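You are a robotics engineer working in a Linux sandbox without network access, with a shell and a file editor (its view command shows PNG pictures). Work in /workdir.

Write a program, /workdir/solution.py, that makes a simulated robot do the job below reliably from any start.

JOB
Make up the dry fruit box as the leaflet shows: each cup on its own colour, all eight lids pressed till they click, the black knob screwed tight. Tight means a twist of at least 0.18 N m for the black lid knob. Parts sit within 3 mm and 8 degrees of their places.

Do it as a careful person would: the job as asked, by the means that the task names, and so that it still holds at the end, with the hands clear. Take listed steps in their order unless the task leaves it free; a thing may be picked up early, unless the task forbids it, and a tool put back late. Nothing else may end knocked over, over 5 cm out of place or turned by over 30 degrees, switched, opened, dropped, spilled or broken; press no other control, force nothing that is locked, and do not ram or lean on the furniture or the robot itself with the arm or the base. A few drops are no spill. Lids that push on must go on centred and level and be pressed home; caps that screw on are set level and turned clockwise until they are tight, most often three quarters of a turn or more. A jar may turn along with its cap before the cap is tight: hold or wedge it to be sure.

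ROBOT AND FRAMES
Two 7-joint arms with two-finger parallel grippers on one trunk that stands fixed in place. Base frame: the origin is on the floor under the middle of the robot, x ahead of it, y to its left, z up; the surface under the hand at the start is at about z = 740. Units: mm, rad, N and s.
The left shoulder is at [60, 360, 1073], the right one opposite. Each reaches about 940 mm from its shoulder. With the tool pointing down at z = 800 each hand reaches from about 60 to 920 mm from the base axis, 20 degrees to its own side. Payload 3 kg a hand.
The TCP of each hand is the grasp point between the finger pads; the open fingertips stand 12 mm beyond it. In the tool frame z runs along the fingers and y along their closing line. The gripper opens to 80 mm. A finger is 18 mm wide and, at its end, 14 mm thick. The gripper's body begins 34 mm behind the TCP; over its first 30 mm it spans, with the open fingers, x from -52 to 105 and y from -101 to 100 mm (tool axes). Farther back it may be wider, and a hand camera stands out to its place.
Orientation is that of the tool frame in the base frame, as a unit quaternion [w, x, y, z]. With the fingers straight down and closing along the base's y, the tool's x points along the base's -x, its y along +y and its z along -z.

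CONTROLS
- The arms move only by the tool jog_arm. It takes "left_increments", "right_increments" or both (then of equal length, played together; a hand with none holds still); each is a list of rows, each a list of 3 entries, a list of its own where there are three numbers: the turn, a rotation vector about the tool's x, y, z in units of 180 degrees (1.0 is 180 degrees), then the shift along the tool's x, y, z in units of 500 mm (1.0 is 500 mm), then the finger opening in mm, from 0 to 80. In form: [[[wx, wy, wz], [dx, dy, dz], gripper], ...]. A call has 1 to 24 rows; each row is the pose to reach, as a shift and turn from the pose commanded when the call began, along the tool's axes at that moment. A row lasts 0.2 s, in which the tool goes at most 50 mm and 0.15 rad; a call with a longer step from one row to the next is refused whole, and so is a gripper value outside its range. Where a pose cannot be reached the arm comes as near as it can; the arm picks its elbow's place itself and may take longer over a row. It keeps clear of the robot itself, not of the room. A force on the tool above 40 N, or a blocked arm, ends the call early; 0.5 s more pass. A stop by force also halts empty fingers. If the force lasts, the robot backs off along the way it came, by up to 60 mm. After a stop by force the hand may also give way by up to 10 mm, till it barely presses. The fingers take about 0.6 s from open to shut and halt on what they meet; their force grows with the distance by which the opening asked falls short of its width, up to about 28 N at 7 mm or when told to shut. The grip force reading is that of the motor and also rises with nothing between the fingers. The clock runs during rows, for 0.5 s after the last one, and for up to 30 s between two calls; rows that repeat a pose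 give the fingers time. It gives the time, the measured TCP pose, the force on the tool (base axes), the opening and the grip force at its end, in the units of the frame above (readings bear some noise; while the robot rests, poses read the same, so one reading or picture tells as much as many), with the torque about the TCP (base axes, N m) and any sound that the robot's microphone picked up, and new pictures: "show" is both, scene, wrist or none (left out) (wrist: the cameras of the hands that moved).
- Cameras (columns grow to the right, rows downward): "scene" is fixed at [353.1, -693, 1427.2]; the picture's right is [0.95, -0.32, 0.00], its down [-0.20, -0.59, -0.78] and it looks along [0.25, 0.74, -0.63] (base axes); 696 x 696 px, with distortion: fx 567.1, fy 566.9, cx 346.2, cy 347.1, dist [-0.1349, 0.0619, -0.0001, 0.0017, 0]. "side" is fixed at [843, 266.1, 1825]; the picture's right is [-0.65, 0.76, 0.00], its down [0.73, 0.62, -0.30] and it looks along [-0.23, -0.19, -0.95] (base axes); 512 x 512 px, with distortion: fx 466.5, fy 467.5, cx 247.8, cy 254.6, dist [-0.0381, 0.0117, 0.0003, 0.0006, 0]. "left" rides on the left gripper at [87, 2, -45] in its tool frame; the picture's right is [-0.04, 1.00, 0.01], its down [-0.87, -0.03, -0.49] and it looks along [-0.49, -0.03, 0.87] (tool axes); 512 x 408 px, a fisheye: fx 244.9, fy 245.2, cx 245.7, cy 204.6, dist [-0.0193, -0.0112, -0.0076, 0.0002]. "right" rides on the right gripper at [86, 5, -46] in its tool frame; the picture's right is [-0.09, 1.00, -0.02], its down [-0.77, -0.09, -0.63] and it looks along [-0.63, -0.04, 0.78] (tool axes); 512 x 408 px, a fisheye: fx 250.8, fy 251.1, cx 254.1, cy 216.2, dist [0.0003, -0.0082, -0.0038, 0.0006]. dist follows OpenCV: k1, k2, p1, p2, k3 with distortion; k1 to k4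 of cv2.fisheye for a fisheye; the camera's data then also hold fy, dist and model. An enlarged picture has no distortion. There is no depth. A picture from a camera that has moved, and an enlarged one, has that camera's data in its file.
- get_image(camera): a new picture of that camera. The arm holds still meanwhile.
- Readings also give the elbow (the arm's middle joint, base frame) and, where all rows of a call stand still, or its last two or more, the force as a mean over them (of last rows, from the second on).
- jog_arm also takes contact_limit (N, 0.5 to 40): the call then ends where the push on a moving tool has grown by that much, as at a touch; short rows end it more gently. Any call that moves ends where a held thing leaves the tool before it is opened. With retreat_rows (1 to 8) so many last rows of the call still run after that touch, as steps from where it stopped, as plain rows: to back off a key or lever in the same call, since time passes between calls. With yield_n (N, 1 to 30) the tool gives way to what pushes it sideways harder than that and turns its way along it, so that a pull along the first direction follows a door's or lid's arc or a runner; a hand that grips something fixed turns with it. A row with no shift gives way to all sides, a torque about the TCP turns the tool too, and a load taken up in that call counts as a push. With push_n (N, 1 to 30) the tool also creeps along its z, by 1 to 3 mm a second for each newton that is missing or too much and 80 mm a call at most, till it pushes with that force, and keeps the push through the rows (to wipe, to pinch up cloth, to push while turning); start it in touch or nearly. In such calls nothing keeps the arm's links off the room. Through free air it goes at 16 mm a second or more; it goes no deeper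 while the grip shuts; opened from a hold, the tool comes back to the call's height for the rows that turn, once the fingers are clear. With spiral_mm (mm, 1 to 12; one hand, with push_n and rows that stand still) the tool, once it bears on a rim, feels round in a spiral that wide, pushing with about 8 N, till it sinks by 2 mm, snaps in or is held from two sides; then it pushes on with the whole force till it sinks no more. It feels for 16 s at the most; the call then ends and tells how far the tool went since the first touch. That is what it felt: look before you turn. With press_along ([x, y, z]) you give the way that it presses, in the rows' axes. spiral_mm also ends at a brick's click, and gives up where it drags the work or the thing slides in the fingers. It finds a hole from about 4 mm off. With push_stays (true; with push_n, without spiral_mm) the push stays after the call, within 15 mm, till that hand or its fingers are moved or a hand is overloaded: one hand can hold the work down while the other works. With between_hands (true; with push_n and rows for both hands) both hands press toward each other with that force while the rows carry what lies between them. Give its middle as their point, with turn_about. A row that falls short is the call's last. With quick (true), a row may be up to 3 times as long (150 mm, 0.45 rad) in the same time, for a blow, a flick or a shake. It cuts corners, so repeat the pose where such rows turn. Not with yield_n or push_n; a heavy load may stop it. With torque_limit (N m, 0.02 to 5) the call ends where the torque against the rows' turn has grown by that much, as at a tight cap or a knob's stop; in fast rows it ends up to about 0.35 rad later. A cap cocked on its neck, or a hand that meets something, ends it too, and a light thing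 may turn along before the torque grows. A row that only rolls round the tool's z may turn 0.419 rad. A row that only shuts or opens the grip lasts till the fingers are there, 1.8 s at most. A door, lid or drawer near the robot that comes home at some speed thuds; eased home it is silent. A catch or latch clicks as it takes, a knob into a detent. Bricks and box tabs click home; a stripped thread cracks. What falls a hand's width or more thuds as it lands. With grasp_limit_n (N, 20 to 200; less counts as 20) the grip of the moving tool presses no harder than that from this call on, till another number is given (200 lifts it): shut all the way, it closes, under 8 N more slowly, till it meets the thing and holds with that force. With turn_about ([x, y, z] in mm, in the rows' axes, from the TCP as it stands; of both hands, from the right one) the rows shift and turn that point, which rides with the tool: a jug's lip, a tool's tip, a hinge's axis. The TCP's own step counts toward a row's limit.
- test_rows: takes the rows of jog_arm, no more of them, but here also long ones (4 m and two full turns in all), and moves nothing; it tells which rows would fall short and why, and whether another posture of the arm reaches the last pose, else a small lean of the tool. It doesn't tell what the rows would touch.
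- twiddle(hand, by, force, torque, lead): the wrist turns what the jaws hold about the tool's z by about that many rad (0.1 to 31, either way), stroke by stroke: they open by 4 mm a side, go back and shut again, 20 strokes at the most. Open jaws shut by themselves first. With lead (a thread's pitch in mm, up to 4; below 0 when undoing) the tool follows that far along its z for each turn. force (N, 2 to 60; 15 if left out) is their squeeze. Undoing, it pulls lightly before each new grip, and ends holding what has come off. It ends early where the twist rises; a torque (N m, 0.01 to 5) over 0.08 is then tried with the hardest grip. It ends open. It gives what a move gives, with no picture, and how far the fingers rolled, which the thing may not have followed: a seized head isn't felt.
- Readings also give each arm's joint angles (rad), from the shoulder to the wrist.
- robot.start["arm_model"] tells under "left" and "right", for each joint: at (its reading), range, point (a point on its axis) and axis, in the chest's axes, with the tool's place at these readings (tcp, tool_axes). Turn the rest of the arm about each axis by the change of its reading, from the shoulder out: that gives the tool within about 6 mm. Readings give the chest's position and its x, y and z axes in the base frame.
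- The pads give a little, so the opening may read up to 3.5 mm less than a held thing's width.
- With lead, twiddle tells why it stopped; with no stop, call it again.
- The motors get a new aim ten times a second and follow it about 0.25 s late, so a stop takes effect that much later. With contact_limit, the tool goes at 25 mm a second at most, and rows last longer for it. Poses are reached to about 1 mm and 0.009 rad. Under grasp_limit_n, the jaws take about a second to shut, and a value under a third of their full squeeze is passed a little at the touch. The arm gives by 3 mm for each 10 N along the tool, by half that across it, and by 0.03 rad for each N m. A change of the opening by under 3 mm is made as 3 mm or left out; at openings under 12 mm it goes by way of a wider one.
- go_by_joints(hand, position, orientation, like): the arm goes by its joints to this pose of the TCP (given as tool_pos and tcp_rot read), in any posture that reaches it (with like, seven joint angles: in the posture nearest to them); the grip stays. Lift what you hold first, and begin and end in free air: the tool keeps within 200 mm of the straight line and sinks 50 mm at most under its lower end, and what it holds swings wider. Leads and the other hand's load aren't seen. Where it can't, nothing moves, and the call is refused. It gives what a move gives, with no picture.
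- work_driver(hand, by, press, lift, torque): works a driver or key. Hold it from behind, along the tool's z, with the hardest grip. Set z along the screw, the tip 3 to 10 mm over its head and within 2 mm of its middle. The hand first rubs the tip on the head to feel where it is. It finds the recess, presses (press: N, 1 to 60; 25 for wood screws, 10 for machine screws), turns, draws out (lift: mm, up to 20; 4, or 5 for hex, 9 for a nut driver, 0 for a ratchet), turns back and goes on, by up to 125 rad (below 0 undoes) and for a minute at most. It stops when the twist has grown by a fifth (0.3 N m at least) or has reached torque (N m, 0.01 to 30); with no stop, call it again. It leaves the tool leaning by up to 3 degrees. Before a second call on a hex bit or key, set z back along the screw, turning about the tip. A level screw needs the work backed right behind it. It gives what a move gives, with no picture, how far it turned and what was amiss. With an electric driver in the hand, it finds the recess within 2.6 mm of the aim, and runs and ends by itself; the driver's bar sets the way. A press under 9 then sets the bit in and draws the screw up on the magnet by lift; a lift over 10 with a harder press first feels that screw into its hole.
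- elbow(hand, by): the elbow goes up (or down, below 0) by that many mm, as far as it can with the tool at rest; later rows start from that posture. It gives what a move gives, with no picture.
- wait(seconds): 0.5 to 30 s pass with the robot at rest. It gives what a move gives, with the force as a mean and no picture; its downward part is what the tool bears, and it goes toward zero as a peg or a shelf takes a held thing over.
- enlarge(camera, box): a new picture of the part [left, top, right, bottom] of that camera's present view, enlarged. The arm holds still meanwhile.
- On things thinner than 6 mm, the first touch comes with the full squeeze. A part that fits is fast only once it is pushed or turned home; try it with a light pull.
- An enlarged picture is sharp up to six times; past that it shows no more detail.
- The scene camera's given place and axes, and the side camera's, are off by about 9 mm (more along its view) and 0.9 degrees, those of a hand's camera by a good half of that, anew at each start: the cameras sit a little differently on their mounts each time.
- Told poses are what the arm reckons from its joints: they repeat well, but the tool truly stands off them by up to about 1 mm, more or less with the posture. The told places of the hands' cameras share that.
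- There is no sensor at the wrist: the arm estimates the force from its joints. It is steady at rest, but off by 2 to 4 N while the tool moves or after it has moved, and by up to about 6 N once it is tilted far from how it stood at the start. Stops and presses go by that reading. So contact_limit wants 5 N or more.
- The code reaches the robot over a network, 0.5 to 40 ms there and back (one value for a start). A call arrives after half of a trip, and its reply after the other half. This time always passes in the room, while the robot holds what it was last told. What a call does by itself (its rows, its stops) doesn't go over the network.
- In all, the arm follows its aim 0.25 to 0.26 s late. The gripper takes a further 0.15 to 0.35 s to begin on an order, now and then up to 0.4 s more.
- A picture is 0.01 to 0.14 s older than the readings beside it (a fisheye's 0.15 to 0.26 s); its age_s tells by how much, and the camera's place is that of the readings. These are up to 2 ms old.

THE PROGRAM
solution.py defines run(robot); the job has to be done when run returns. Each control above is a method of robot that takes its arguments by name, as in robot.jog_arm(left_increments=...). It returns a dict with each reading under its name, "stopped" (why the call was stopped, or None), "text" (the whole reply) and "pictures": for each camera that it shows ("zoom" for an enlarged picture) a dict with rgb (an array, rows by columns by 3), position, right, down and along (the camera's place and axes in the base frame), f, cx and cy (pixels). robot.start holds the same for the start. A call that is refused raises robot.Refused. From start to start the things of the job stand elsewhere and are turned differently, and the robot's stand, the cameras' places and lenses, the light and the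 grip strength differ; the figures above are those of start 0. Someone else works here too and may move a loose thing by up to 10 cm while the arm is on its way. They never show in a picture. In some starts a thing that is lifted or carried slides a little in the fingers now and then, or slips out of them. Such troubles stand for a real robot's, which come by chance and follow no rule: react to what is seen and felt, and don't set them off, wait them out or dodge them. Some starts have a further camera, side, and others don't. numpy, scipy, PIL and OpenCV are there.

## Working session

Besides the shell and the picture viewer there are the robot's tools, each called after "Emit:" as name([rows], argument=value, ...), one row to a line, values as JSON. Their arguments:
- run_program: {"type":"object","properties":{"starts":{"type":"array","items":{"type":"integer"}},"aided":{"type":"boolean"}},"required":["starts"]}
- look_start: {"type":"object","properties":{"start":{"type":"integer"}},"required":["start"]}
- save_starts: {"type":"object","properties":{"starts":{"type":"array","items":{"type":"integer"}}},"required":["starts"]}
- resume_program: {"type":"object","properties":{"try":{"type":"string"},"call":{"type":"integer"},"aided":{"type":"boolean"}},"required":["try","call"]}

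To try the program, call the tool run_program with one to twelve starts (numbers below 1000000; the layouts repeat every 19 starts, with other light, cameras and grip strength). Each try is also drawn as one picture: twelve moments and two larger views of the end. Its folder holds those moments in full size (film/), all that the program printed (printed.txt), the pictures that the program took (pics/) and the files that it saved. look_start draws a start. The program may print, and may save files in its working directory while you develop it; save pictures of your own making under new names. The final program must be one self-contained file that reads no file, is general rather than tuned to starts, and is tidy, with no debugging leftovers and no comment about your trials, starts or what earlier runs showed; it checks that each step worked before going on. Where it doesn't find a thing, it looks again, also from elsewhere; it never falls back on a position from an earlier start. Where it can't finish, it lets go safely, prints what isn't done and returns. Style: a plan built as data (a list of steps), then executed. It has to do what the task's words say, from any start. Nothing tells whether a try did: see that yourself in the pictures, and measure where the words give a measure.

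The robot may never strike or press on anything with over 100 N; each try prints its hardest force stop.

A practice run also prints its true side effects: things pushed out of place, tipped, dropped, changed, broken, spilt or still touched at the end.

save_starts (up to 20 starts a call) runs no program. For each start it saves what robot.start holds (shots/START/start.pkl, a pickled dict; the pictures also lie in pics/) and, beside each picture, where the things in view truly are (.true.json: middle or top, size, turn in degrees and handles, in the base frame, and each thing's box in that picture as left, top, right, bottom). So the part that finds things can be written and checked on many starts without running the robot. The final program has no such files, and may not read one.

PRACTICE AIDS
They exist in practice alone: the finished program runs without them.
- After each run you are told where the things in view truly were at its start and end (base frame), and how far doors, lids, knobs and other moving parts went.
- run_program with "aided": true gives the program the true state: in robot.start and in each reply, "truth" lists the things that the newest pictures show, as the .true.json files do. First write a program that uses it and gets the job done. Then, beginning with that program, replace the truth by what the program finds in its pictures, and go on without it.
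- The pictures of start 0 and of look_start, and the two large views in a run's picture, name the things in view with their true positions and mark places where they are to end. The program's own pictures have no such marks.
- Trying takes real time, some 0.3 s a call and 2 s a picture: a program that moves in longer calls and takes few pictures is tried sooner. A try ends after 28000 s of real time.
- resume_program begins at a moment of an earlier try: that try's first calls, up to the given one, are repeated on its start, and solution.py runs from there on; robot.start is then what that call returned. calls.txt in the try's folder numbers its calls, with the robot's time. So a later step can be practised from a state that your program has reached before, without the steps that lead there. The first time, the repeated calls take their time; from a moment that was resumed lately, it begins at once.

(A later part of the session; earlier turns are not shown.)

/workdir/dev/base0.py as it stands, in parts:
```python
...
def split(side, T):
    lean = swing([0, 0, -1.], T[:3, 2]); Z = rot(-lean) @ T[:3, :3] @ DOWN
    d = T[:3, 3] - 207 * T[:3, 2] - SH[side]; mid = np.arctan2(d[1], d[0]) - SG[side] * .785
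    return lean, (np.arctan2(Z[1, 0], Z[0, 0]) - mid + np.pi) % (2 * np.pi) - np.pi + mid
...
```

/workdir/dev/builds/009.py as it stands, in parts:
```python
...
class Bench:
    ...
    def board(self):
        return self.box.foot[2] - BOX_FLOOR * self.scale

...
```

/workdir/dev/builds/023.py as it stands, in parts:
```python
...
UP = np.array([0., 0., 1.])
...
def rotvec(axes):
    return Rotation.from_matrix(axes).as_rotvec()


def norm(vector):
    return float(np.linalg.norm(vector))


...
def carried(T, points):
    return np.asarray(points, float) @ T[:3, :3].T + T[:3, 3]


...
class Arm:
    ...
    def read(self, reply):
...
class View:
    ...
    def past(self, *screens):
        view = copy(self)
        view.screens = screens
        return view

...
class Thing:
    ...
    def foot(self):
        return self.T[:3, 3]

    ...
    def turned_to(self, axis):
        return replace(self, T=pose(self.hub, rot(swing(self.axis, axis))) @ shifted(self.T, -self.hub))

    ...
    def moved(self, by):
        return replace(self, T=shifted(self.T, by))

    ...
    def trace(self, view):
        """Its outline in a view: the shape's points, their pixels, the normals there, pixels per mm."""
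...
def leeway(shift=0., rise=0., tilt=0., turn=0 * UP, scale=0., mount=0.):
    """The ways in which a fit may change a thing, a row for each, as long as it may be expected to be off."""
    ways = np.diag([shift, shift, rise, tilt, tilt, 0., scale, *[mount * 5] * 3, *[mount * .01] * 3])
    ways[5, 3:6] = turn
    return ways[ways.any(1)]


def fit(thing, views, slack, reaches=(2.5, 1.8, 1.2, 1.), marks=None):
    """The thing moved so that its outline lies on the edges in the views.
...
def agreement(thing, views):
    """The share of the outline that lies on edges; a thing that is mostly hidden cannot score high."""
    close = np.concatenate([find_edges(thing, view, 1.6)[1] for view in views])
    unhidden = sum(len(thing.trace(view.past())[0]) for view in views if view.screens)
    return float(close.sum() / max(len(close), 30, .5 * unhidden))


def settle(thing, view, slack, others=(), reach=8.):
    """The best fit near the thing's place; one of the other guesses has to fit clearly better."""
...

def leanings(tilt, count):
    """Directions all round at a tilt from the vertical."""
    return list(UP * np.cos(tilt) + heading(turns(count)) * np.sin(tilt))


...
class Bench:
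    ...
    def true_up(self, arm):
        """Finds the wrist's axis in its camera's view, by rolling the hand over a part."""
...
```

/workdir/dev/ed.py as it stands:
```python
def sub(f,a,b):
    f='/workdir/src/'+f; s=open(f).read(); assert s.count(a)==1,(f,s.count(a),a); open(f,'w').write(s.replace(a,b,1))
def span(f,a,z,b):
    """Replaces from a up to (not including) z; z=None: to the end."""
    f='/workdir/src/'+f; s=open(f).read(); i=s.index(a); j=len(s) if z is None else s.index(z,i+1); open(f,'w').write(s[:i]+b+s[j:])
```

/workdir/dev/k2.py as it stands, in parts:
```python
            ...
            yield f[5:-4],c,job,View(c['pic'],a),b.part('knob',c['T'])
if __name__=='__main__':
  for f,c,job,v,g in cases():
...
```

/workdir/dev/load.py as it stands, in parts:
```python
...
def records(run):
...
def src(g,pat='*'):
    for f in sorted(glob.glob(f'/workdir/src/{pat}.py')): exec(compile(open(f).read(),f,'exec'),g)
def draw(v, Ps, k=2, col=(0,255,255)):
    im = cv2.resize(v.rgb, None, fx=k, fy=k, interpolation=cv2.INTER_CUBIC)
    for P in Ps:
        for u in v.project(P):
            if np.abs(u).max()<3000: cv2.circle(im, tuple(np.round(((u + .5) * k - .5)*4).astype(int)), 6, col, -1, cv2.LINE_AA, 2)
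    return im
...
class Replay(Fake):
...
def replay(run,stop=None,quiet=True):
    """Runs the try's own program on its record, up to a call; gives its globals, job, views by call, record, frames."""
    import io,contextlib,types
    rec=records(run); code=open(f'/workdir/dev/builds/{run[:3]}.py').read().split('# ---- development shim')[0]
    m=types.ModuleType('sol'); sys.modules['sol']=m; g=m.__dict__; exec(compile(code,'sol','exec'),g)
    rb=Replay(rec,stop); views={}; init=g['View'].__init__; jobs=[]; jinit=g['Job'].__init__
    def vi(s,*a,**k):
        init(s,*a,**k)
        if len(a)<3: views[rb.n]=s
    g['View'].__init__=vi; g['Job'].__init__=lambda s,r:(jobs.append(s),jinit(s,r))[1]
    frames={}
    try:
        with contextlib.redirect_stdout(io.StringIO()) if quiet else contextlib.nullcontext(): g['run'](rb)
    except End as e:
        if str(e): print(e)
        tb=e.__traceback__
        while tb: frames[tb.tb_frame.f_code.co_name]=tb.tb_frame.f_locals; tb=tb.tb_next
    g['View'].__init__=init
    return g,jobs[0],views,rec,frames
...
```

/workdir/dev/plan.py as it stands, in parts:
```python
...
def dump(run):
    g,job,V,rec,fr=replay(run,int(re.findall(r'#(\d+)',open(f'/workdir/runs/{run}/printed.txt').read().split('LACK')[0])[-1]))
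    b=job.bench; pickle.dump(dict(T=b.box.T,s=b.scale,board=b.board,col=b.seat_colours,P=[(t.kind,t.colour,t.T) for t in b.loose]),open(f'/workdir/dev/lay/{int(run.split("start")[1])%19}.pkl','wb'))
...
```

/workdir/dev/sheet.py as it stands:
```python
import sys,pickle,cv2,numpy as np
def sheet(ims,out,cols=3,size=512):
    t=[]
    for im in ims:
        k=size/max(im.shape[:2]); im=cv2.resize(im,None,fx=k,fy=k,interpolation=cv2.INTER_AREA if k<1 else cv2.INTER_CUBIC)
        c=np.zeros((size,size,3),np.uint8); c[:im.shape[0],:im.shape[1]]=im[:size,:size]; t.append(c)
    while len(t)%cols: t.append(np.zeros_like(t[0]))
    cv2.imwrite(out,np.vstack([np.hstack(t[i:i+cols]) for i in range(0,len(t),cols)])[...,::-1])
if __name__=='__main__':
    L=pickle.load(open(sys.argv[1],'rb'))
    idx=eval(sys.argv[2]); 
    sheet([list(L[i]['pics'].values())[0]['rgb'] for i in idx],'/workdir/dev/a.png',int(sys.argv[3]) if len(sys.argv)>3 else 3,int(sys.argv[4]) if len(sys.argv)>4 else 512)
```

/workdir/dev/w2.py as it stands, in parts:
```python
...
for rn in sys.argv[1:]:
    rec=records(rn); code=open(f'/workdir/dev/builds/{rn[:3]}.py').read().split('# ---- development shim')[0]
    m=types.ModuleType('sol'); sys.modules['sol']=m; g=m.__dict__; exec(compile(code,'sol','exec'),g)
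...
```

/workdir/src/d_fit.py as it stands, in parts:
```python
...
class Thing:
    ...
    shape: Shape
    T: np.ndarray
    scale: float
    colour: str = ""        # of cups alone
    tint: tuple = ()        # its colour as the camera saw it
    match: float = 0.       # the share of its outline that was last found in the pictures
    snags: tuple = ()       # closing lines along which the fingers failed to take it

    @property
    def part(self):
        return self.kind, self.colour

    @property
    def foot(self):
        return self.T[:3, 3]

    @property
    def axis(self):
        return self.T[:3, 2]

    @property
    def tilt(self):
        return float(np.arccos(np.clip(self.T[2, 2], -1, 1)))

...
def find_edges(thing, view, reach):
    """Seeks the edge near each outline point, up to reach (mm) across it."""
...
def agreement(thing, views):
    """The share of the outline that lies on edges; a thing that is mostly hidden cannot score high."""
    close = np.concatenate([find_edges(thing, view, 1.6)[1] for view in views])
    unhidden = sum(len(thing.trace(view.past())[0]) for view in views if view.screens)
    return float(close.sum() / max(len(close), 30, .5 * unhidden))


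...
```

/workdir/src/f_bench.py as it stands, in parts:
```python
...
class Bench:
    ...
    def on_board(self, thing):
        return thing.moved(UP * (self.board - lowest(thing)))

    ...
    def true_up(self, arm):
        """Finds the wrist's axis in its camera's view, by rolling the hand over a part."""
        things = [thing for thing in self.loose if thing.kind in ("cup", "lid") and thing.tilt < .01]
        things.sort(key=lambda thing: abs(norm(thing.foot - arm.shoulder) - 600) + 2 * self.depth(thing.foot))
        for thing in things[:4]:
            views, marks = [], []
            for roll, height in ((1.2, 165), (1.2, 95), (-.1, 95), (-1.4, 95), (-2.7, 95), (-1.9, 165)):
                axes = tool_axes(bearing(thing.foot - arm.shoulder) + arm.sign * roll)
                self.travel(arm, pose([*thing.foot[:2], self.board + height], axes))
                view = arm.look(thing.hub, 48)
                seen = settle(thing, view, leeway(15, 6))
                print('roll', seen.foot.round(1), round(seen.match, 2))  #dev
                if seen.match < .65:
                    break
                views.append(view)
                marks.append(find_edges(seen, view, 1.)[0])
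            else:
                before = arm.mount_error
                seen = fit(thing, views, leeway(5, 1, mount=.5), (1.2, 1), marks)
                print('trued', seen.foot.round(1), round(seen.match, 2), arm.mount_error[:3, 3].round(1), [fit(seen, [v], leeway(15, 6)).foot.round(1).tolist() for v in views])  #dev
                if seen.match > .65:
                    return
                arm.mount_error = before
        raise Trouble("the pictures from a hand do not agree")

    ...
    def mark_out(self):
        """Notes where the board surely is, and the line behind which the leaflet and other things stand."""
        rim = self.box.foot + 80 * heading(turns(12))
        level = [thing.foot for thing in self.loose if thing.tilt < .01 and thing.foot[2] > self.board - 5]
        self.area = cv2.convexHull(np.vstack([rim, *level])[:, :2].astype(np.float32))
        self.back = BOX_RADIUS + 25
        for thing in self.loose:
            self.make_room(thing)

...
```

Emit:
save_starts(starts=[98,101,107,112,117,118,119,120,121,122,123,124,125,126,127,128,129,130,131,132])

```text
shots/98: start.pkl, pics/000_scene.true.json, pics/000_right.true.json, pics/000_left.true.json, pics/000_side.true.json
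shots/101: start.pkl, pics/000_scene.true.json, pics/000_right.true.json, pics/000_left.true.json, pics/000_side.true.json
shots/107: start.pkl, pics/000_scene.true.json, pics/000_right.true.json, pics/000_left.true.json, pics/000_side.true.json
shots/112: start.pkl, pics/000_scene.true.json, pics/000_right.true.json, pics/000_left.true.json, pics/000_side.true.json
shots/117: start.pkl, pics/000_scene.true.json, pics/000_right.true.json, pics/000_left.true.json, pics/000_side.true.json
shots/118: start.pkl, pics/000_scene.true.json, pics/000_right.true.json, pics/000_left.true.json, pics/000_side.true.json
shots/119: start.pkl, pics/000_scene.true.json, pics/000_right.true.json, pics/000_left.true.json, pics/000_side.true.json
shots/120: start.pkl, pics/000_scene.true.json, pics/000_right.true.json, pics/000_left.true.json, pics/000_side.true.json
shots/121: start.pkl, pics/000_scene.true.json, pics/000_right.true.json, pics/000_left.true.json, pics/000_side.true.json
shots/122: start.pkl, pics/000_scene.true.json, pics/000_right.true.json, pics/000_left.true.json, pics/000_side.true.json
shots/123: start.pkl, pics/000_scene.true.json, pics/000_right.true.json, pics/000_left.true.json, pics/000_side.true.json
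shots/124: start.pkl, pics/000_scene.true.json, pics/000_right.true.json, pics/000_left.true.json, pics/000_side.true.json
shots/125: start.pkl, pics/000_scene.true.json, pics/000_right.true.json, pics/000_left.true.json, pics/000_side.true.json
shots/126: start.pkl, pics/000_scene.true.json, pics/000_right.true.json, pics/000_left.true.json, pics/000_side.true.json
shots/127: start.pkl, pics/000_scene.true.json, pics/000_right.true.json, pics/000_left.true.json, pics/000_side.true.json
shots/128: start.pkl, pics/000_scene.true.json, pics/000_right.true.json, pics/000_left.true.json, pics/000_side.true.json
shots/129: start.pkl, pics/000_scene.true.json, pics/000_right.true.json, pics/000_left.true.json, pics/000_side.true.json
shots/130: start.pkl, pics/000_scene.true.json, pics/000_right.true.json, pics/000_left.true.json, pics/000_side.true.json
shots/131: start.pkl, pics/000_scene.true.json, pics/000_right.true.json, pics/000_left.true.json, pics/000_side.true.json
shots/132: start.pkl, pics/000_scene.true.json, pics/000_right.true.json, pics/000_left.true.json, pics/000_side.true.json
```

```bash
cd /workdir; ls shots | tr '\n' ' '; ls shots/126 shots/126/pics; python3 -c "
import json,glob
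f=sorted(glob.glob('shots/126/pics/*.true.json'))
for x in f:
    d=json.load(open(x)); print(x,len(d))
print(json.dumps(d)[:900])"
```

```text
0 1 10 1003 1006 101 107 11 112 117 118 119 12 120 121 122 123 124 125 126 127 128 129 13 130 131 132 14 15 16 17 18 19 2 20 21 22 25 3 38 4 41 44 5 50000 50001 50002 50003 6 7 777777 777778 8 9 98 shots/126:
pics
start.pkl

shots/126/pics:
000_left.json
000_left.png
000_left.true.json
000_right.json
000_right.png
000_right.true.json
000_scene.json
000_scene.png
000_scene.true.json
000_side.json
000_side.png
000_side.true.json
shots/126/pics/000_left.true.json 2
shots/126/pics/000_right.true.json 2
shots/126/pics/000_scene.true.json 2
shots/126/pics/000_side.true.json 2
{"time_s": 0.0, "things": [{"name": "red cashew cup", "centre": [671.0, -255.0, 761.0], "size": [57.0, 57.0, 36.0], "yaw": -171.0, "tilt": 0, "foot_top_z": [743.0, 779.0], "box": [277, 129, 298, 154]}, {"name": "blue almond cup", "centre": [833.0, 83.0, 761.0], "size": [57.0, 57.0, 36.0], "yaw": -164.0, "tilt": 0, "foot_top_z": [743.0, 779.0], "box": [161, 200, 184, 223]}, {"name": "yellow raisin cup", "centre": [687.0, -178.0, 761.0], "size": [57.0, 57.0, 36.0], "yaw": 92.0, "tilt": 0, "foot_top_z": [743.0, 779.0], "box": [259, 149, 280, 173]}, {"name": "purple pistachio cup", "centre": [649.0, 394.0, 761.0], "size": [57.0, 57.0, 36.0], "yaw": -111.0, "tilt": 0, "foot_top_z": [743.0, 779.0], "box": [153, 336, 178, 359]}, {"name": "orange cardamom cup", "centre": [557.0, -42.0, 761.0], "size": [57.0, 57.0, 36.0], "yaw": 100.0, "tilt": 0, "foot_top_z": [743.0, 779.0], "box": [272, 214, 29
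```

```bash
cd /workdir; python3 -c "
import json,glob
T={}
for x in sorted(glob.glob('shots/126/pics/*.true.json')):
    for t in json.load(open(x))['things']: T[t['name'],tuple(t['centre'])]=t
for t in T.values(): print(t['name'],t['centre'],t['size'],t['tilt'],t['foot_top_z'])"
```

```text
red cashew cup [671.0, -255.0, 761.0] [57.0, 57.0, 36.0] 0 [743.0, 779.0]
blue almond cup [833.0, 83.0, 761.0] [57.0, 57.0, 36.0] 0 [743.0, 779.0]
yellow raisin cup [687.0, -178.0, 761.0] [57.0, 57.0, 36.0] 0 [743.0, 779.0]
purple pistachio cup [649.0, 394.0, 761.0] [57.0, 57.0, 36.0] 0 [743.0, 779.0]
orange cardamom cup [557.0, -42.0, 761.0] [57.0, 57.0, 36.0] 0 [743.0, 779.0]
green melon seed cup [726.0, -330.0, 761.0] [57.0, 57.0, 36.0] 0 [743.0, 779.0]
white date cup [668.0, -439.0, 761.0] [57.0, 57.0, 36.0] 0 [743.0, 779.0]
brass knob collar [509.0, -103.0, 749.0] [36.0, 36.0, 13.0] 0 [743.0, 755.0]
small clear cup lid [634.0, 189.0, 756.0] [63.0, 63.0, 26.0] 0 [743.0, 768.0]
small clear cup lid [745.0, 129.0, 756.0] [63.0, 63.0, 26.0] 0 [743.0, 768.0]
small clear cup lid [573.0, -208.0, 756.0] [63.0, 63.0, 26.0] 0 [743.0, 768.0]
small clear cup lid [639.0, 277.0, 756.0] [63.0, 63.0, 26.0] 0 [743.0, 768.0]
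small clear cup lid [786.0, -239.0, 756.0] [63.0, 63.0, 26.0] 0 [743.0, 768.0]
small clear cup lid [577.0, 82.0, 756.0] [63.0, 63.0, 26.0] 0 [743.0, 768.0]
small clear cup lid [744.0, -407.0, 756.0] [63.0, 63.0, 26.0] 0 [743.0, 768.0]
large window lid [800.0, 269.0, 760.0] [214.0, 214.0, 35.0] 0 [743.0, 778.0]
```

```bash
cd /workdir/dev; cat > t9.py <<'EOF'
"""Height and lateral errors of hover views, for variants of true_up."""
from load import *
import io,contextlib,types,json
from dataclasses import replace
def truths(st):
    T={}
    for x in sorted(glob.glob(f'/workdir/shots/{st}/pics/*.true.json')):
        for t in json.load(open(x))['things']: T[t['name'],tuple(t['centre'])]=t
    return list(T.values())
for rn in sys.argv[1:]:
    st=rn.split('start')[1]; TT=truths(st)
    rec=records(rn); code=open(f'/workdir/dev/builds/{rn[:3]}.py').read().split('# ---- development shim')[0]
    m=types.ModuleType('sol'); sys.modules['sol']=m; g=m.__dict__; exec(compile(code,'sol','exec'),g)
    rb=Replay(rec); fit=g['fit']; tu=[]; cal=[]; hov=[]; B=[]
    def f2(thing,views,slack,reaches=(2.5,1.8,1.2,1.),marks=None):
        if marks and thing.kind!='box': tu.append((replace(thing),views,marks,views[0].arm.mount_error.copy()))
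        if marks and thing.kind=='box': cal.append((replace(thing),views,marks))
        return fit(thing,views,slack,reaches,marks)
    g['fit']=f2
    ex=g['Bench'].examine
    def e2(s,guess,view):
        r=ex(s,guess,view); B[:]=[s]
        if sys._getframe(1).f_code.co_name=='hover' and r and r.kind in('cup','lid') and r.tilt<.01:
            t=[t for t in TT if ('lid' in t['name'])==(r.kind=='lid') and np.hypot(*(t['centre'][:2]-r.foot[:2]))<6 and t['tilt']==0]
            if t: hov.append((replace(r),view,np.array([*t[0]['centre'][:2],t[0]['foot_top_z'][0]])))
        return r
    g['Bench'].examine=e2
    try:
        with contextlib.redirect_stdout(io.StringIO()): g['run'](rb)
    except End as e: print(e)
    sc=[t['size'][0]/200 for t in TT if 'window' in t['name']]
    for a in B[0].arms: a.robot=None
    pk=dict(tu=tu,cal=cal,hov=hov,board=B[0].board,scale=B[0].scale,sc=sc,z=np.median([t['foot_top_z'][0] for t in TT]),arms=B[0].arms)
    for _,vs,*_ in tu+cal:
        for v in vs: v.smooth=None
    for _,v,_ in hov: v.smooth=None
    pickle.dump(pk,open(f'/tmp/cal_{st}.pkl','wb')); print(rn,len(tu),len(hov),flush=True)
EOF
df -h /tmp | tail -1
(OMP_NUM_THREADS=1 python3 t9.py 023_start12{2,3,4,5,6,7,8,9} 023_start13{0,1} > /tmp/a.txt 2>&1 &  OMP_NUM_THREADS=1 python3 t9.py 023_start132 019_start{98,101,107,112} 020_start{117,118,119,120,121} > /tmp/b.txt 2>&1; wait); cat /tmp/a.txt /tmp/b.txt
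```

```text
/dev/vda        252G  6.4G   75G   8% /
023_start122 2 14
023_start123 2 13
023_start124 2 13
023_start125 2 15
023_start126 2 16
023_start127 2 13
023_start128 2 14
023_start129 2 11
023_start130 2 13
023_start131 2 11
023_start132 2 12
019_start98 2 14
019_start101 2 14
019_start107 2 14
019_start112 2 10
020_start117 2 14
020_start118 2 14
020_start119 2 15
020_start120 2 14
020_start121 2 15
```

```bash
cd /workdir/dev; cat > t10.py <<'EOF'
from load import *
import types
m=types.ModuleType('sol'); sys.modules['sol']=m; src(m.__dict__); globals().update({k:v for k,v in m.__dict__.items() if not k.startswith('__')})
def loadcal(st):
    D=pickle.load(open(f'/tmp/cal_{st}.pkl','rb'))
    for v in [v for _,vs,*_ in D['tu']+D['cal'] for v in vs]+[v for _,v,_ in D['hov']]:
        v.smooth=cv2.GaussianBlur(v.rgb.astype(np.float32),(0,0),.9); v.screens=()
    return D
def errs(D,scale=None):
    s=''
    for a in D['arms']:
        for kind in('cup','lid'):
            E=np.array([settle(replace(t,scale=scale or t.scale),v,leeway(15,6)).foot-tr for t,v,tr in D['hov'] if v.arm is a and t.kind==kind])
            s+=' %s%s %5.1f'%(a.side[0],kind[0],E[:,2].mean()) if len(E) else '         '
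            s+=' (%.1f)'%np.linalg.norm(E[:,:2],axis=1).mean() if len(E) else '      '
    return s
if __name__=='__main__':
  for st in sys.argv[1:]:
    D=loadcal(st); print(st,'board err %.1f'%(D['board']-D['z']),'scale %.3f'%D['scale'],D['sc'],[t[0].kind for t in D['tu']])
    for name in 'OABC':
        for thing,views,marks,m0 in D['tu']:
            views[0].arm.mount_error=m0
            if name=='A': fit(thing,views,leeway(5,1,mount=.5),(1.2,1),marks)
            if name=='B': fit(thing,views,leeway(5,20,mount=.5),(1.2,1),marks)
            if name=='C': fit(thing.moved(UP*(D['board']-thing.foot[2])),views,leeway(5,.3,mount=.5),(1.2,1),marks)
        print('   ',name,errs(D),flush=True)
EOF
(OMP_NUM_THREADS=1 python3 t10.py 12{2,3,4,5,6,7,8,9} 13{0,1} > /tmp/a.txt 2>&1 &  OMP_NUM_THREADS=1 python3 t10.py 132 98 101 107 112 117 118 119 120 121 > /tmp/b.txt 2>&1; wait); cat /tmp/a.txt /tmp/b.txt
```

```text
122 board err -0.5 scale 1.044 [1.04] ['lid', 'lid']
    O                 ll   1.0 (2.0) rc   1.3 (1.2) rl   0.7 (1.3)
    A                 ll   1.9 (0.8) rc   1.9 (0.5) rl   1.4 (0.2)
    B                 ll   1.6 (0.8) rc   0.5 (0.4) rl  -0.0 (0.2)
    C                 ll  -0.6 (0.8) rc  -0.2 (0.4) rl  -0.7 (0.2)
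123 board err 0.4 scale 0.949 [0.955] ['lid', 'cup']
    O  lc   1.2 (1.5) ll   0.1 (1.4) rc   1.5 (1.5) rl   1.2 (1.1)
    A  lc   1.8 (0.4) ll   0.9 (1.0) rc   1.6 (0.7) rl   1.3 (0.9)
    B  lc  -2.2 (1.4) ll  -3.2 (1.1) rc   1.4 (0.7) rl   1.1 (0.9)
    C  lc   0.8 (0.6) ll  -0.1 (1.0) rc   0.2 (0.8) rl  -0.2 (0.9)
124 board err 0.9 scale 1.017 [1.02] ['lid', 'cup']
    O  lc   2.5 (1.2) ll   1.8 (1.5)                              
    A  lc   2.7 (0.7) ll   2.1 (0.5)                              
    B  lc   1.8 (0.7) ll   1.1 (0.5)                              
    C  lc   1.5 (0.7) ll   0.8 (0.5)                              
125 board err 0.9 scale 0.989 [1.0] ['lid', 'cup']
    O  lc   1.2 (0.7) ll   0.5 (0.9) rc   1.9 (1.7) rl   1.6 (1.9)
    A  lc   2.5 (0.6) ll   2.0 (0.3) rc   2.5 (1.0) rl   2.0 (0.8)
    B  lc   2.5 (0.6) ll   2.0 (0.3) rc   0.7 (1.0) rl   0.2 (0.8)
    C  lc   1.2 (0.6) ll   0.7 (0.3) rc   0.9 (1.0) rl   0.5 (0.8)
126 board err 2.5 scale 1.066 [1.07] ['lid', 'cup']
    O  lc   4.4 (2.7) ll   4.0 (3.4) rc   2.0 (1.1) rl   1.2 (0.8)
    A  lc   7.3 (3.6) ll   7.1 (3.5) rc   1.1 (0.8) rl   0.4 (0.9)
    B  lc  10.0 (4.0) ll   9.9 (3.6) rc   0.1 (0.9) rl  -0.6 (1.0)
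    C  lc   2.6 (2.8) ll   2.4 (3.5) rc   2.7 (0.8) rl   2.0 (0.8)
127 board err 1.2 scale 1.002 [1.01] ['lid', 'lid']
    O  lc   1.8 (1.9) ll   1.3 (1.1) rc   2.2 (1.6) rl   2.2 (1.6)
    A  lc   3.3 (0.6) ll   2.9 (0.4) rc   3.8 (0.6) rl   3.7 (0.5)
    B  lc   0.6 (0.5) ll   0.1 (0.6) rc   3.5 (0.6) rl   3.4 (0.5)
    C  lc   1.3 (0.5) ll   0.9 (0.5) rc   1.5 (0.5) rl   1.4 (0.4)
128 board err 0.4 scale 0.996 [1.0] ['lid', 'lid']
    O  lc   1.3 (1.4) ll   0.9 (1.7)                              
    A  lc   2.7 (0.8) ll   2.3 (0.7)                              
    B  lc   1.6 (0.7) ll   1.2 (0.7)                              
    C  lc   0.5 (0.6) ll   0.1 (0.7)                              
129 board err -0.2 scale 0.953 [0.955] ['cup', 'cup']
    O  lc   2.3 (1.8) ll   2.0 (2.2)                rl   0.4 (1.3)
    A  lc   0.8 (0.6) ll   0.5 (0.9)                rl   0.3 (0.2)
    B  lc   1.0 (0.7) ll   0.7 (0.9)                rl  -1.2 (0.2)
    C  lc   0.0 (0.6) ll  -0.3 (0.9)                rl  -0.8 (0.2)
130 board err -0.1 scale 0.938 [0.945] ['lid', 'cup']
    O  lc   1.1 (1.6) ll   0.2 (1.3) rc   0.4 (0.7) rl  -0.2 (0.6)
    A  lc   1.7 (1.0) ll   0.9 (0.5) rc   0.8 (0.4) rl   0.2 (0.5)
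    B  lc   1.5 (1.0) ll   0.6 (0.5) rc   0.8 (0.4) rl   0.2 (0.5)
    C  lc   0.3 (1.0) ll  -0.5 (0.3) rc   0.1 (0.4) rl  -0.5 (0.5)
131 board err 1.1 scale 1.068 [1.075] ['lid', 'cup']
    O                 ll   2.1 (1.6) rc   1.8 (0.6) rl   1.1 (0.9)
    A                 ll   2.5 (1.0) rc   1.7 (0.9) rl   1.2 (0.8)
    B                 ll   1.3 (0.9) rc   4.3 (0.9) rl   3.7 (0.9)
    C                 ll   1.1 (1.0) rc   1.0 (0.9) rl   0.5 (0.8)
132 board err 0.6 scale 0.932 [0.935] ['lid', 'cup']
    O  lc   1.6 (0.3) ll   0.8 (0.6) rc   2.6 (1.0) rl   2.3 (0.5)
    A  lc   2.0 (0.2) ll   1.3 (0.6) rc   2.8 (1.0) rl   2.4 (0.7)
    B  lc   1.4 (0.2) ll   0.7 (0.6) rc   4.2 (1.0) rl   3.8 (0.7)
    C  lc   1.2 (0.2) ll   0.5 (0.6) rc   0.9 (0.9) rl   0.4 (0.8)
98 board err -1.1 scale 1.049 [1.04] ['cup', 'cup']
    O  lc   0.8 (1.0) ll   0.7 (0.6) rc   1.8 (1.3) rl   1.7 (1.4)
    A  lc   1.1 (1.0) ll   1.1 (0.6) rc   1.2 (0.5) rl   1.1 (0.7)
    B  lc   0.7 (1.0) ll   0.7 (0.6) rc  -0.1 (0.5) rl  -0.3 (0.8)
    C  lc  -1.4 (1.0) ll  -1.3 (0.7) rc  -1.1 (0.5) rl  -1.2 (0.8)
101 board err 1.7 scale 0.928 [0.935] ['lid', 'lid']
    O  lc   3.0 (0.9) ll   1.6 (1.2) rc   2.2 (0.8) rl   1.6 (0.8)
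    A  lc   6.9 (0.7) ll   5.5 (1.4) rc   5.5 (0.7) rl   5.0 (0.3)
    B  lc   4.3 (1.0) ll   2.8 (1.3) rc   1.9 (0.4) rl   1.4 (0.4)
    C  lc   3.4 (1.2) ll   1.9 (1.3) rc   1.9 (0.4) rl   1.3 (0.4)
107 board err 1.0 scale 1.063 [1.07] ['lid', 'cup']
    O  lc   1.6 (1.5) ll   0.8 (1.6) rc   1.8 (1.3) rl   1.1 (1.3)
    A  lc   2.5 (0.6) ll   1.6 (0.5) rc   1.6 (0.8) rl   0.7 (0.7)
    B  lc   2.4 (0.6) ll   1.6 (0.5) rc   0.5 (0.8) rl  -0.5 (0.7)
    C  lc   1.7 (0.5) ll   0.9 (0.4) rc   0.9 (0.8) rl  -0.0 (0.7)
112 board err 0.2 scale 1.070 [1.075] ['lid', 'cup']
    O                 ll   1.0 (2.3) rc   1.1 (1.0) rl   0.1 (1.5)
    A                 ll   1.4 (0.9) rc   1.9 (1.3) rl   1.0 (0.7)
    B                 ll   1.0 (0.4) rc   1.1 (1.3) rl   0.2 (0.6)
    C                 ll  -0.0 (0.8) rc   0.2 (1.3) rl  -0.7 (0.6)
117 board err 1.7 scale 1.033 [1.04] ['cup', 'cup']
    O  lc   2.4 (1.6) ll   1.8 (1.7) rc   1.6 (2.4) rl   1.2 (2.1)
    A  lc   4.7 (1.6) ll   4.1 (1.3) rc   4.1 (0.4) rl   3.6 (0.3)
    B  lc   3.4 (1.6) ll   2.8 (1.3) rc   1.2 (0.4) rl   0.6 (0.5)
    C  lc   2.0 (1.5) ll   1.4 (1.3) rc   1.7 (0.4) rl   1.1 (0.4)
118 board err -0.2 scale 0.940 [0.945] ['cup', 'cup']
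    O  lc   1.3 (1.3) ll   1.0 (0.9) rc   1.4 (1.2) rl   0.8 (1.1)
    A  lc   0.4 (0.8) ll  -0.1 (0.8) rc   0.1 (0.9) rl  -0.5 (1.0)
    B  lc   0.6 (0.8) ll   0.1 (0.8) rc   2.0 (1.1) rl   1.4 (1.0)
    C  lc  -0.2 (0.7) ll  -0.6 (0.8) rc  -0.7 (0.8) rl  -1.4 (1.0)
119 board err -0.5 scale 0.952 [0.95] ['cup', 'cup']
    O  lc   1.4 (2.0) ll   0.7 (1.7) rc   1.4 (1.3) rl   1.3 (1.7)
    A  lc   1.4 (1.0) ll   0.9 (1.0) rc   1.1 (1.0) rl   0.3 (1.6)
    B  lc   0.1 (1.1) ll  -0.5 (1.0) rc   0.2 (1.0) rl  -0.6 (1.5)
    C  lc  -0.3 (1.1) ll  -0.8 (1.0) rc  -0.6 (1.0) rl  -1.4 (1.5)
120 board err 0.6 scale 0.930 [0.935] ['lid', 'lid']
    O  lc   1.1 (0.9) ll   0.9 (1.7) rc   1.3 (1.7) rl   0.9 (1.3)
    A  lc   4.6 (0.2) ll   4.0 (0.5) rc   3.1 (0.8) rl   2.6 (0.4)
    B  lc   2.0 (0.8) ll   1.3 (0.5) rc   0.6 (0.8) rl   0.0 (0.5)
    C  lc   0.9 (1.1) ll   0.1 (0.5) rc   0.4 (0.8) rl  -0.2 (0.5)
121 board err -0.2 scale 0.960 [0.965] ['cup', 'lid']
    O  lc   1.0 (1.8) ll   0.6 (1.4) rc   2.0 (3.0) rl   1.0 (2.7)
    A  lc   0.7 (1.7) ll   0.2 (0.7) rc   2.2 (0.8) rl   1.4 (1.0)
    B  lc   0.5 (1.7) ll   0.1 (0.7) rc   0.3 (0.8) rl  -0.5 (1.0)
    C  lc  -0.1 (1.7) ll  -0.5 (0.7) rc   0.3 (0.8) rl  -0.4 (1.0)
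```

```bash
cd /workdir/dev; cat sheet.py; cat > t11.py <<'EOF'
from t10 import *
D=loadcal('126')
thing,views,marks,m0=D['tu'][0]; a=views[0].arm
print(np.degrees(rotvec(m0[:3,:3])),m0[:3,3])
ims=[]
g,vs,mk=D['cal'][0]; a.mount_error=np.eye(4)
b=fit(g,vs,leeway(20,15,0,.2*UP,.08,1),(5,4,3,2,1.5,1),mk); print(b.foot,b.scale,b.match,[round(agreement(b,[v]),2) for v in vs],[round(v.faintest,1) for v in vs])
for v in vs: ims.append(draw(v,[carried(b.T,b.trace(v)[0][::3]*b.scale)],1))
a.mount_error=m0
s=fit(thing.moved(UP*(D['board']-thing.foot[2])),views,leeway(5,.3,mount=.5),(1.2,1),marks); print(s.foot,s.match,[round(agreement(s,[v]),2) for v in views]);print(np.degrees(rotvec(a.mount_error[:3,:3])),a.mount_error[:3,3])
for v in views: ims.append(draw(v,[carried(s.T,s.trace(v)[0][::3]*s.scale)],1))
sheet(ims,'/tmp/s.png',4)
EOF
python3 t11.py
```

```text
import sys,pickle,cv2,numpy as np
def sheet(ims,out,cols=3,size=512):
    t=[]
    for im in ims:
        k=size/max(im.shape[:2]); im=cv2.resize(im,None,fx=k,fy=k,interpolation=cv2.INTER_AREA if k<1 else cv2.INTER_CUBIC)
        c=np.zeros((size,size,3),np.uint8); c[:im.shape[0],:im.shape[1]]=im[:size,:size]; t.append(c)
    while len(t)%cols: t.append(np.zeros_like(t[0]))
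    cv2.imwrite(out,np.vstack([np.hstack(t[i:i+cols]) for i in range(0,len(t),cols)])[...,::-1])
if __name__=='__main__':
    L=pickle.load(open(sys.argv[1],'rb'))
    idx=eval(sys.argv[2]); 
    sheet([list(L[i]['pics'].values())[0]['rgb'] for i in idx],'/workdir/dev/a.png',int(sys.argv[3]) if len(sys.argv)>3 else 3,int(sys.argv[4]) if len(sys.argv)>4 else 512)
[ 0.37 -0.31  1.12] [ 4.47  2.52 -4.92]
[726.72 -34.53 750.11] 1.0708463915856277 0.802441731409545 [0.65, 0.9, 0.84, 0.62, 0.78, 0.99] [np.float32(3.9), np.float32(4.6), np.float32(3.5), np.float32(4.5), np.float32(4.7), np.float32(4.9)]
[578.13  82.84 745.62] 0.8595890410958904 [0.93, 0.97, 0.79, 0.92, 0.6, 0.95]
[ 0.35 -0.71  0.98] [ 6.04  2.85 -2.2 ]
```

View /tmp/s.png

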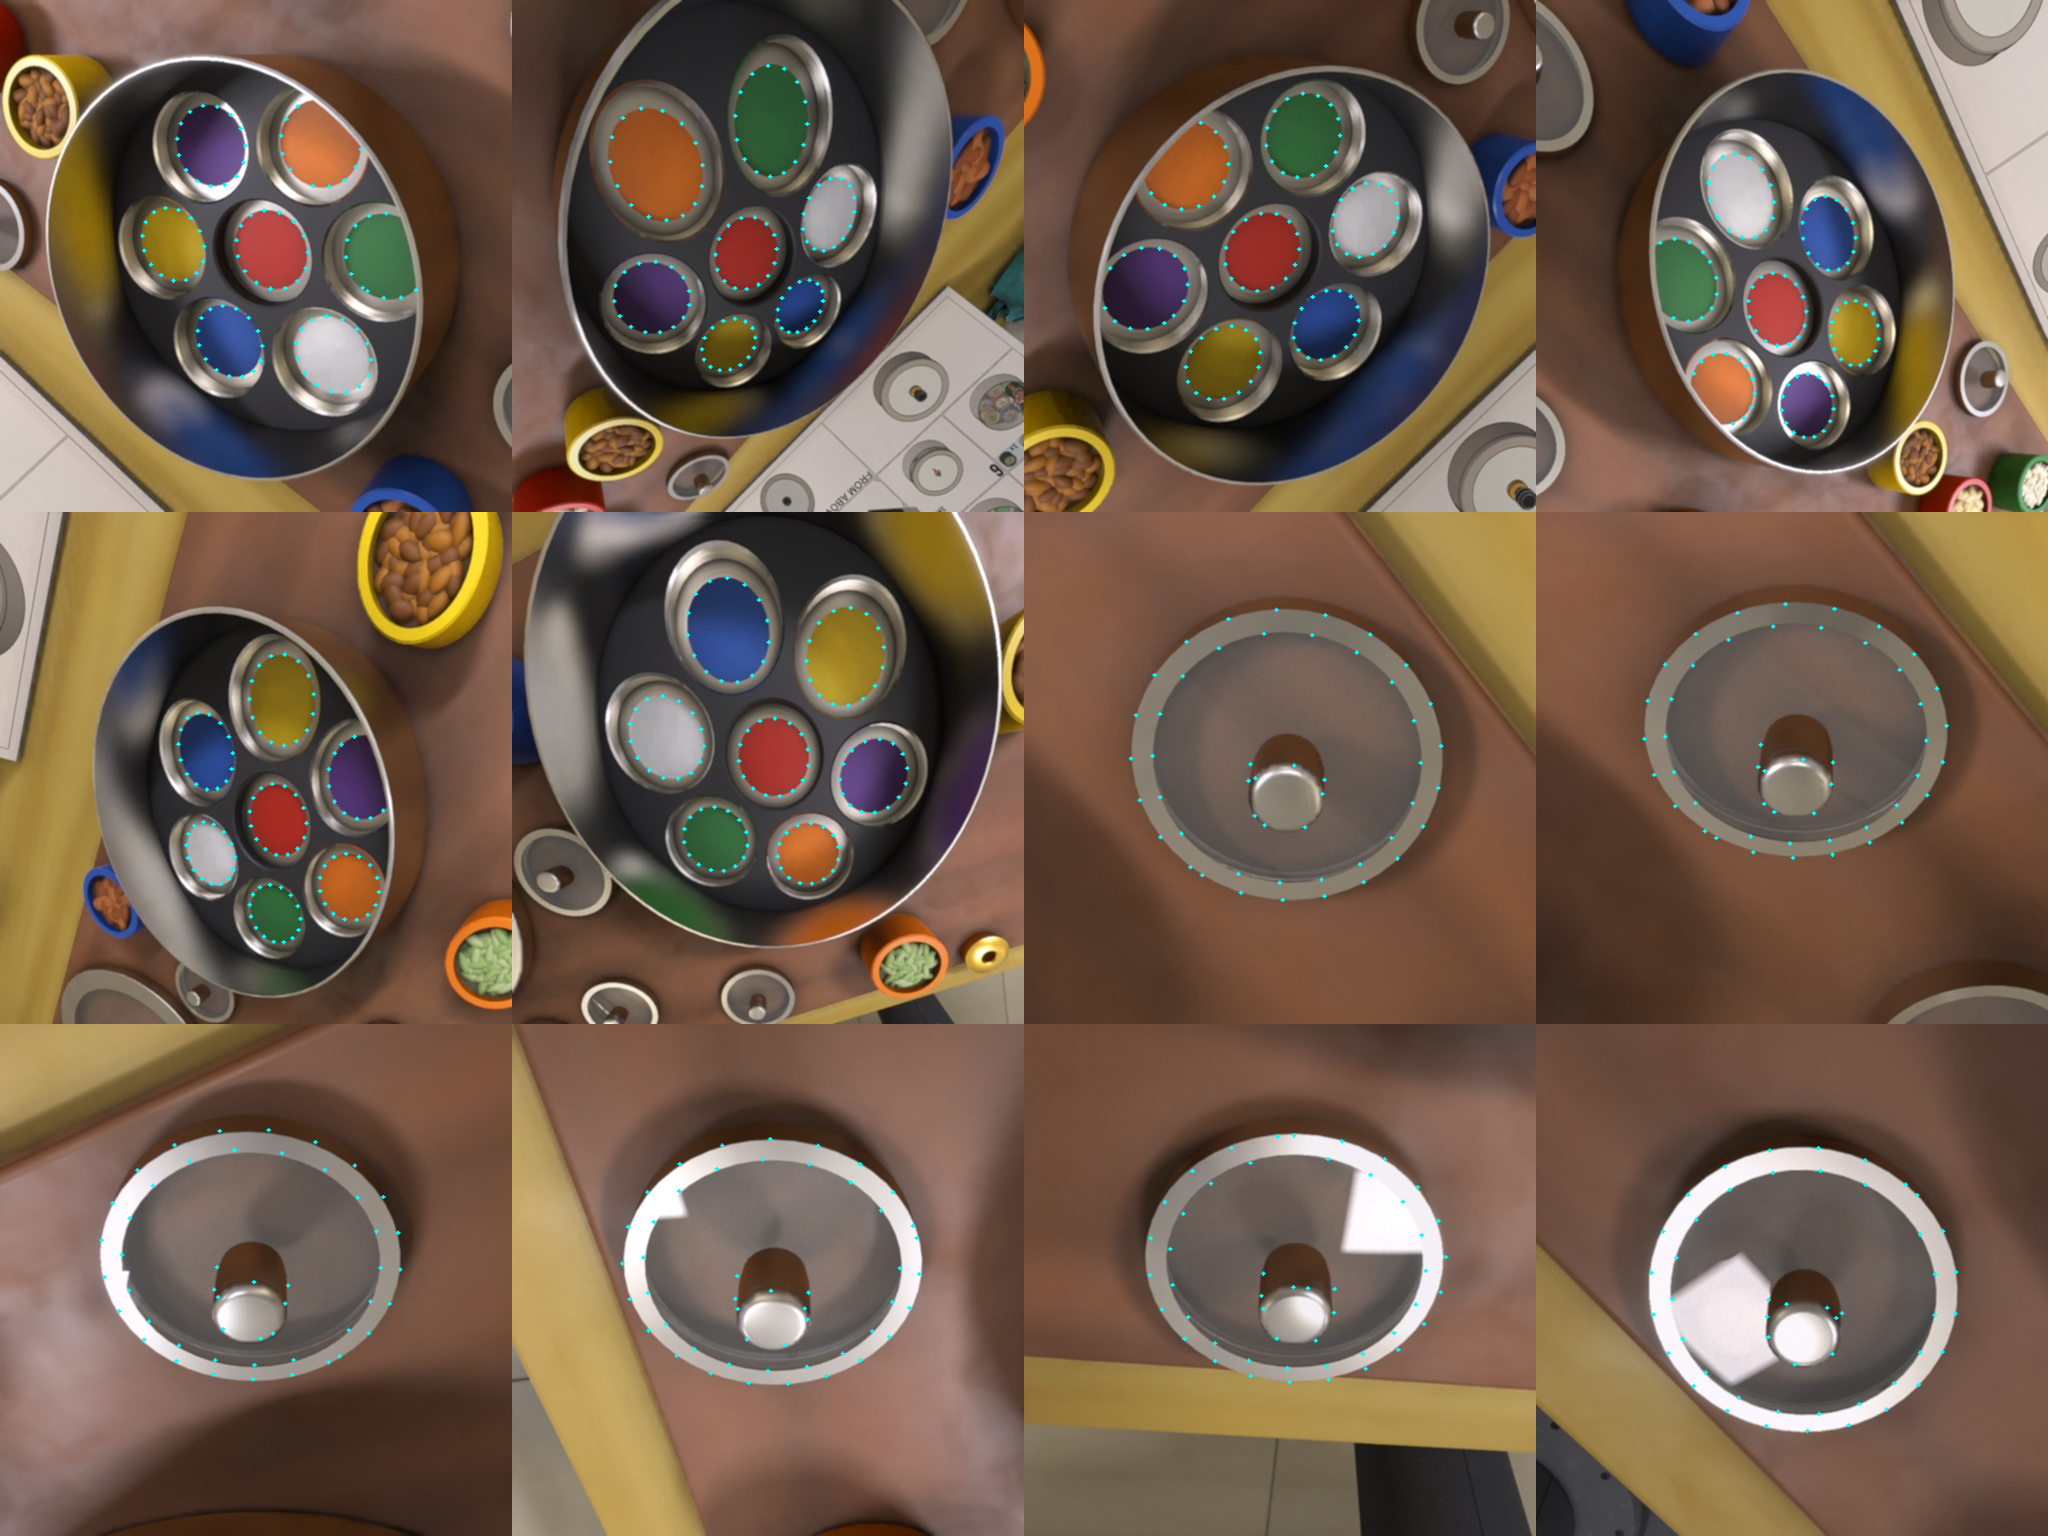

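```bash
cd /workdir/dev; python3 - <<'EOF'
from ed import *
sub('d_fit.py','''    """The share of the outline that lies on edges; a thing that is mostly hidden cannot score high."""
    close = np.concatenate([find_edges(thing, view, 1.6)[1] for view in views])
    unhidden = sum(len(thing.trace(view.past())[0]) for view in views if view.screens)
    return float(close.sum() / max(len(close), 30, .5 * unhidden))
''','''    """The share of the outline that lies on edges; a thing that the box mostly hides cannot score high."""
    close = np.concatenate([find_edges(thing, view, 1.6)[1] for view in views])
    bare = [view.past(*(screen for screen in view.screens if screen.kind != "box")) for view in views if view.screens]
    return float(close.sum() / max(len(close), 30, .5 * sum(len(thing.trace(view)[0]) for view in bare)))
''')
sub('f_bench.py','''        things = [thing for thing in self.loose if thing.kind in ("cup", "lid") and thing.tilt < .01]
''','''        things = [self.on_board(thing) for thing in self.level_parts if thing.kind in ("cup", "lid")]
''')
sub('f_bench.py','leeway(5, 1, mount=.5)','leeway(5, .3, mount=.5)')
sub('f_bench.py','''        level = [thing.foot for thing in self.loose if thing.tilt < .01 and thing.foot[2] > self.board - 5]
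        self.area = cv2.convexHull(np.vstack([rim, *level])[:, :2].astype(np.float32))
''','''        self.area = cv2.convexHull(np.vstack([rim, *(thing.foot for thing in self.level_parts)])[:, :2].astype(np.float32))
''')
sub('f_bench.py','''    @property
    def covered(self):
''','''    @property
    def level_parts(self):
        """The loose parts that stand on the board."""
        return [thing for thing in self.loose if thing.tilt < .01 and thing.foot[2] > self.board - 5]

    @property
    def covered(self):
''')
EOF
awk '/STEP orange/,/STEP lid of the purple/' ../runs/023_start132/printed.txt | cut -c1-170 | head -24;  awk '/STEP lid of the blue/,/STEP lid of the yellow/' ../runs/023_start131/printed.txt | grep -B1 'in hand'
```

```text
STEP orange cup
route right 6.3 final gaps 23.7 2.5 -0.12 0 6
  #197 355.2 r [804.4, -249.1, 840.5] F [-0.5, 0.5, -1.0] Tz 0.05 w 79.9 0.1  
  #198 enlarge
    ex cup orange [ 804.  -230.9  747.3] 18 0.98 [216. 112.  49.] True True True
  #199 356.6 r [805.6, -243.7, 805.3] F [-0.9, 0.4, 0.7] Tz 0.21 w 65.1 0.0  
  #200 358.3 r [805.4, -240.0, 779.4] F [-0.9, -1.0, 0.6] Tz -0.03 w 65.1 0.2 {'contact_limit': 7} 
  #201 360.2 r [805.4, -240.0, 779.3] F [-0.7, -1.0, 0.5] Tz -0.03 w 49.2 34.7  
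grip -0.2 [-0.5 -0.2  0.1]
  #202 361.6 r [805.2, -244.2, 803.2] F [-1.4, -0.3, -0.7] Tz -0.11 w 49.2 34.3  
  #203 366.9 r [575.6, 58.8, 852.6] F [0.0, -1.0, -0.7] Tz 0.1 w 49.2 34.4  
  #204 368.6 r [534.7, 111.9, 854.7] F [-1.4, -0.7, 0.0] Tz -0.17 w 49.2 34.4  
  #205 enlarge
in hand [-0.2 -1.6 -1.1] 0.51 [-0.  14.5  0. ] 0.5 foot [ 2.5  1.5 34.5]
  #206 enlarge
track box [-1.2 -0.3  0.9] 0.1 0.96
  #207 370.0 r [534.2, 113.6, 846.0] F [-1.2, -0.3, -0.2] Tz 0.19 w 49.2 34.5  
  #208 372.5 r [533.6, 113.6, 804.7] F [-0.4, -0.2, 0.0] Tz 0.2 w 49.2 34.8 {'contact_limit': 8} 
lower [-0.7 -0.1 15.1]
  #209 374.9 r [534.5, 113.6, 791.9] F [-1.0, -0.2, 0.6] Tz 0.02 w 49.2 34.7 {'contact_limit': 6} ['touch@9']
lower [ 0.2 -0.1  2.3]
  #210 376.0 r [534.7, 113.8, 791.9] F [-2.8, -2.0, 6.9] Tz 0.04 w 49.2 34.2 {'contact_limit': 9} 
lower [0.4 0.2 2.3]
  #211 377.9 r [534.7, 113.5, 791.9] F [-0.9, -1.2, 0.5] Tz 0.01 w 52.2 0.1  
  #176 enlarge
in hand [0.1 0.2 1.4] 0.95 [-0.   0.5 -0. ] 0.95 foot [-17.2  -0.2  21.4]
--
  #193 enlarge
in hand [ 0.2 -0.1 -0.9] 0.66 [ 0.   0.1 -0. ] 0.7 foot [ 2.6 -0.1 24.7]
```

```bash
cd /workdir/dev; cat > t12.py <<'EOF'
from load import *
ims=[]
for rn,n in (('023_start132',205),('023_start131',193)):
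    g,job,views,rec,fr=replay(rn,n)
    v=views[n]; h=job.held
    ims.append(draw(v,[g['carried'](h.T,h.trace(v)[0][::2]*h.scale)],1))
    f=g['settle'](h,v,g['leeway'](3,6,.3),[h.turned_to(a) for a in g['leanings'](.15,8)+g['leanings'](.3,8)],4.)
    print(f.match,np.degrees(g['swing'](h.axis,f.axis)@job.arm.T[:3,:3]),f.foot-h.foot)
    ims.append(draw(v,[g['carried'](f.T,f.trace(v)[0][::2]*f.scale)],1))
sheet(ims,'/tmp/s.png',4,400)
EOF
python3 t12.py
```

```text
0.8947368421052632 [-7.91  0.07  0.95] [ 1.25 -1.7   1.47]
0.6329113924050633 [-0.39 -0.02  0.05] [-0.1   0.08  0.09]
```

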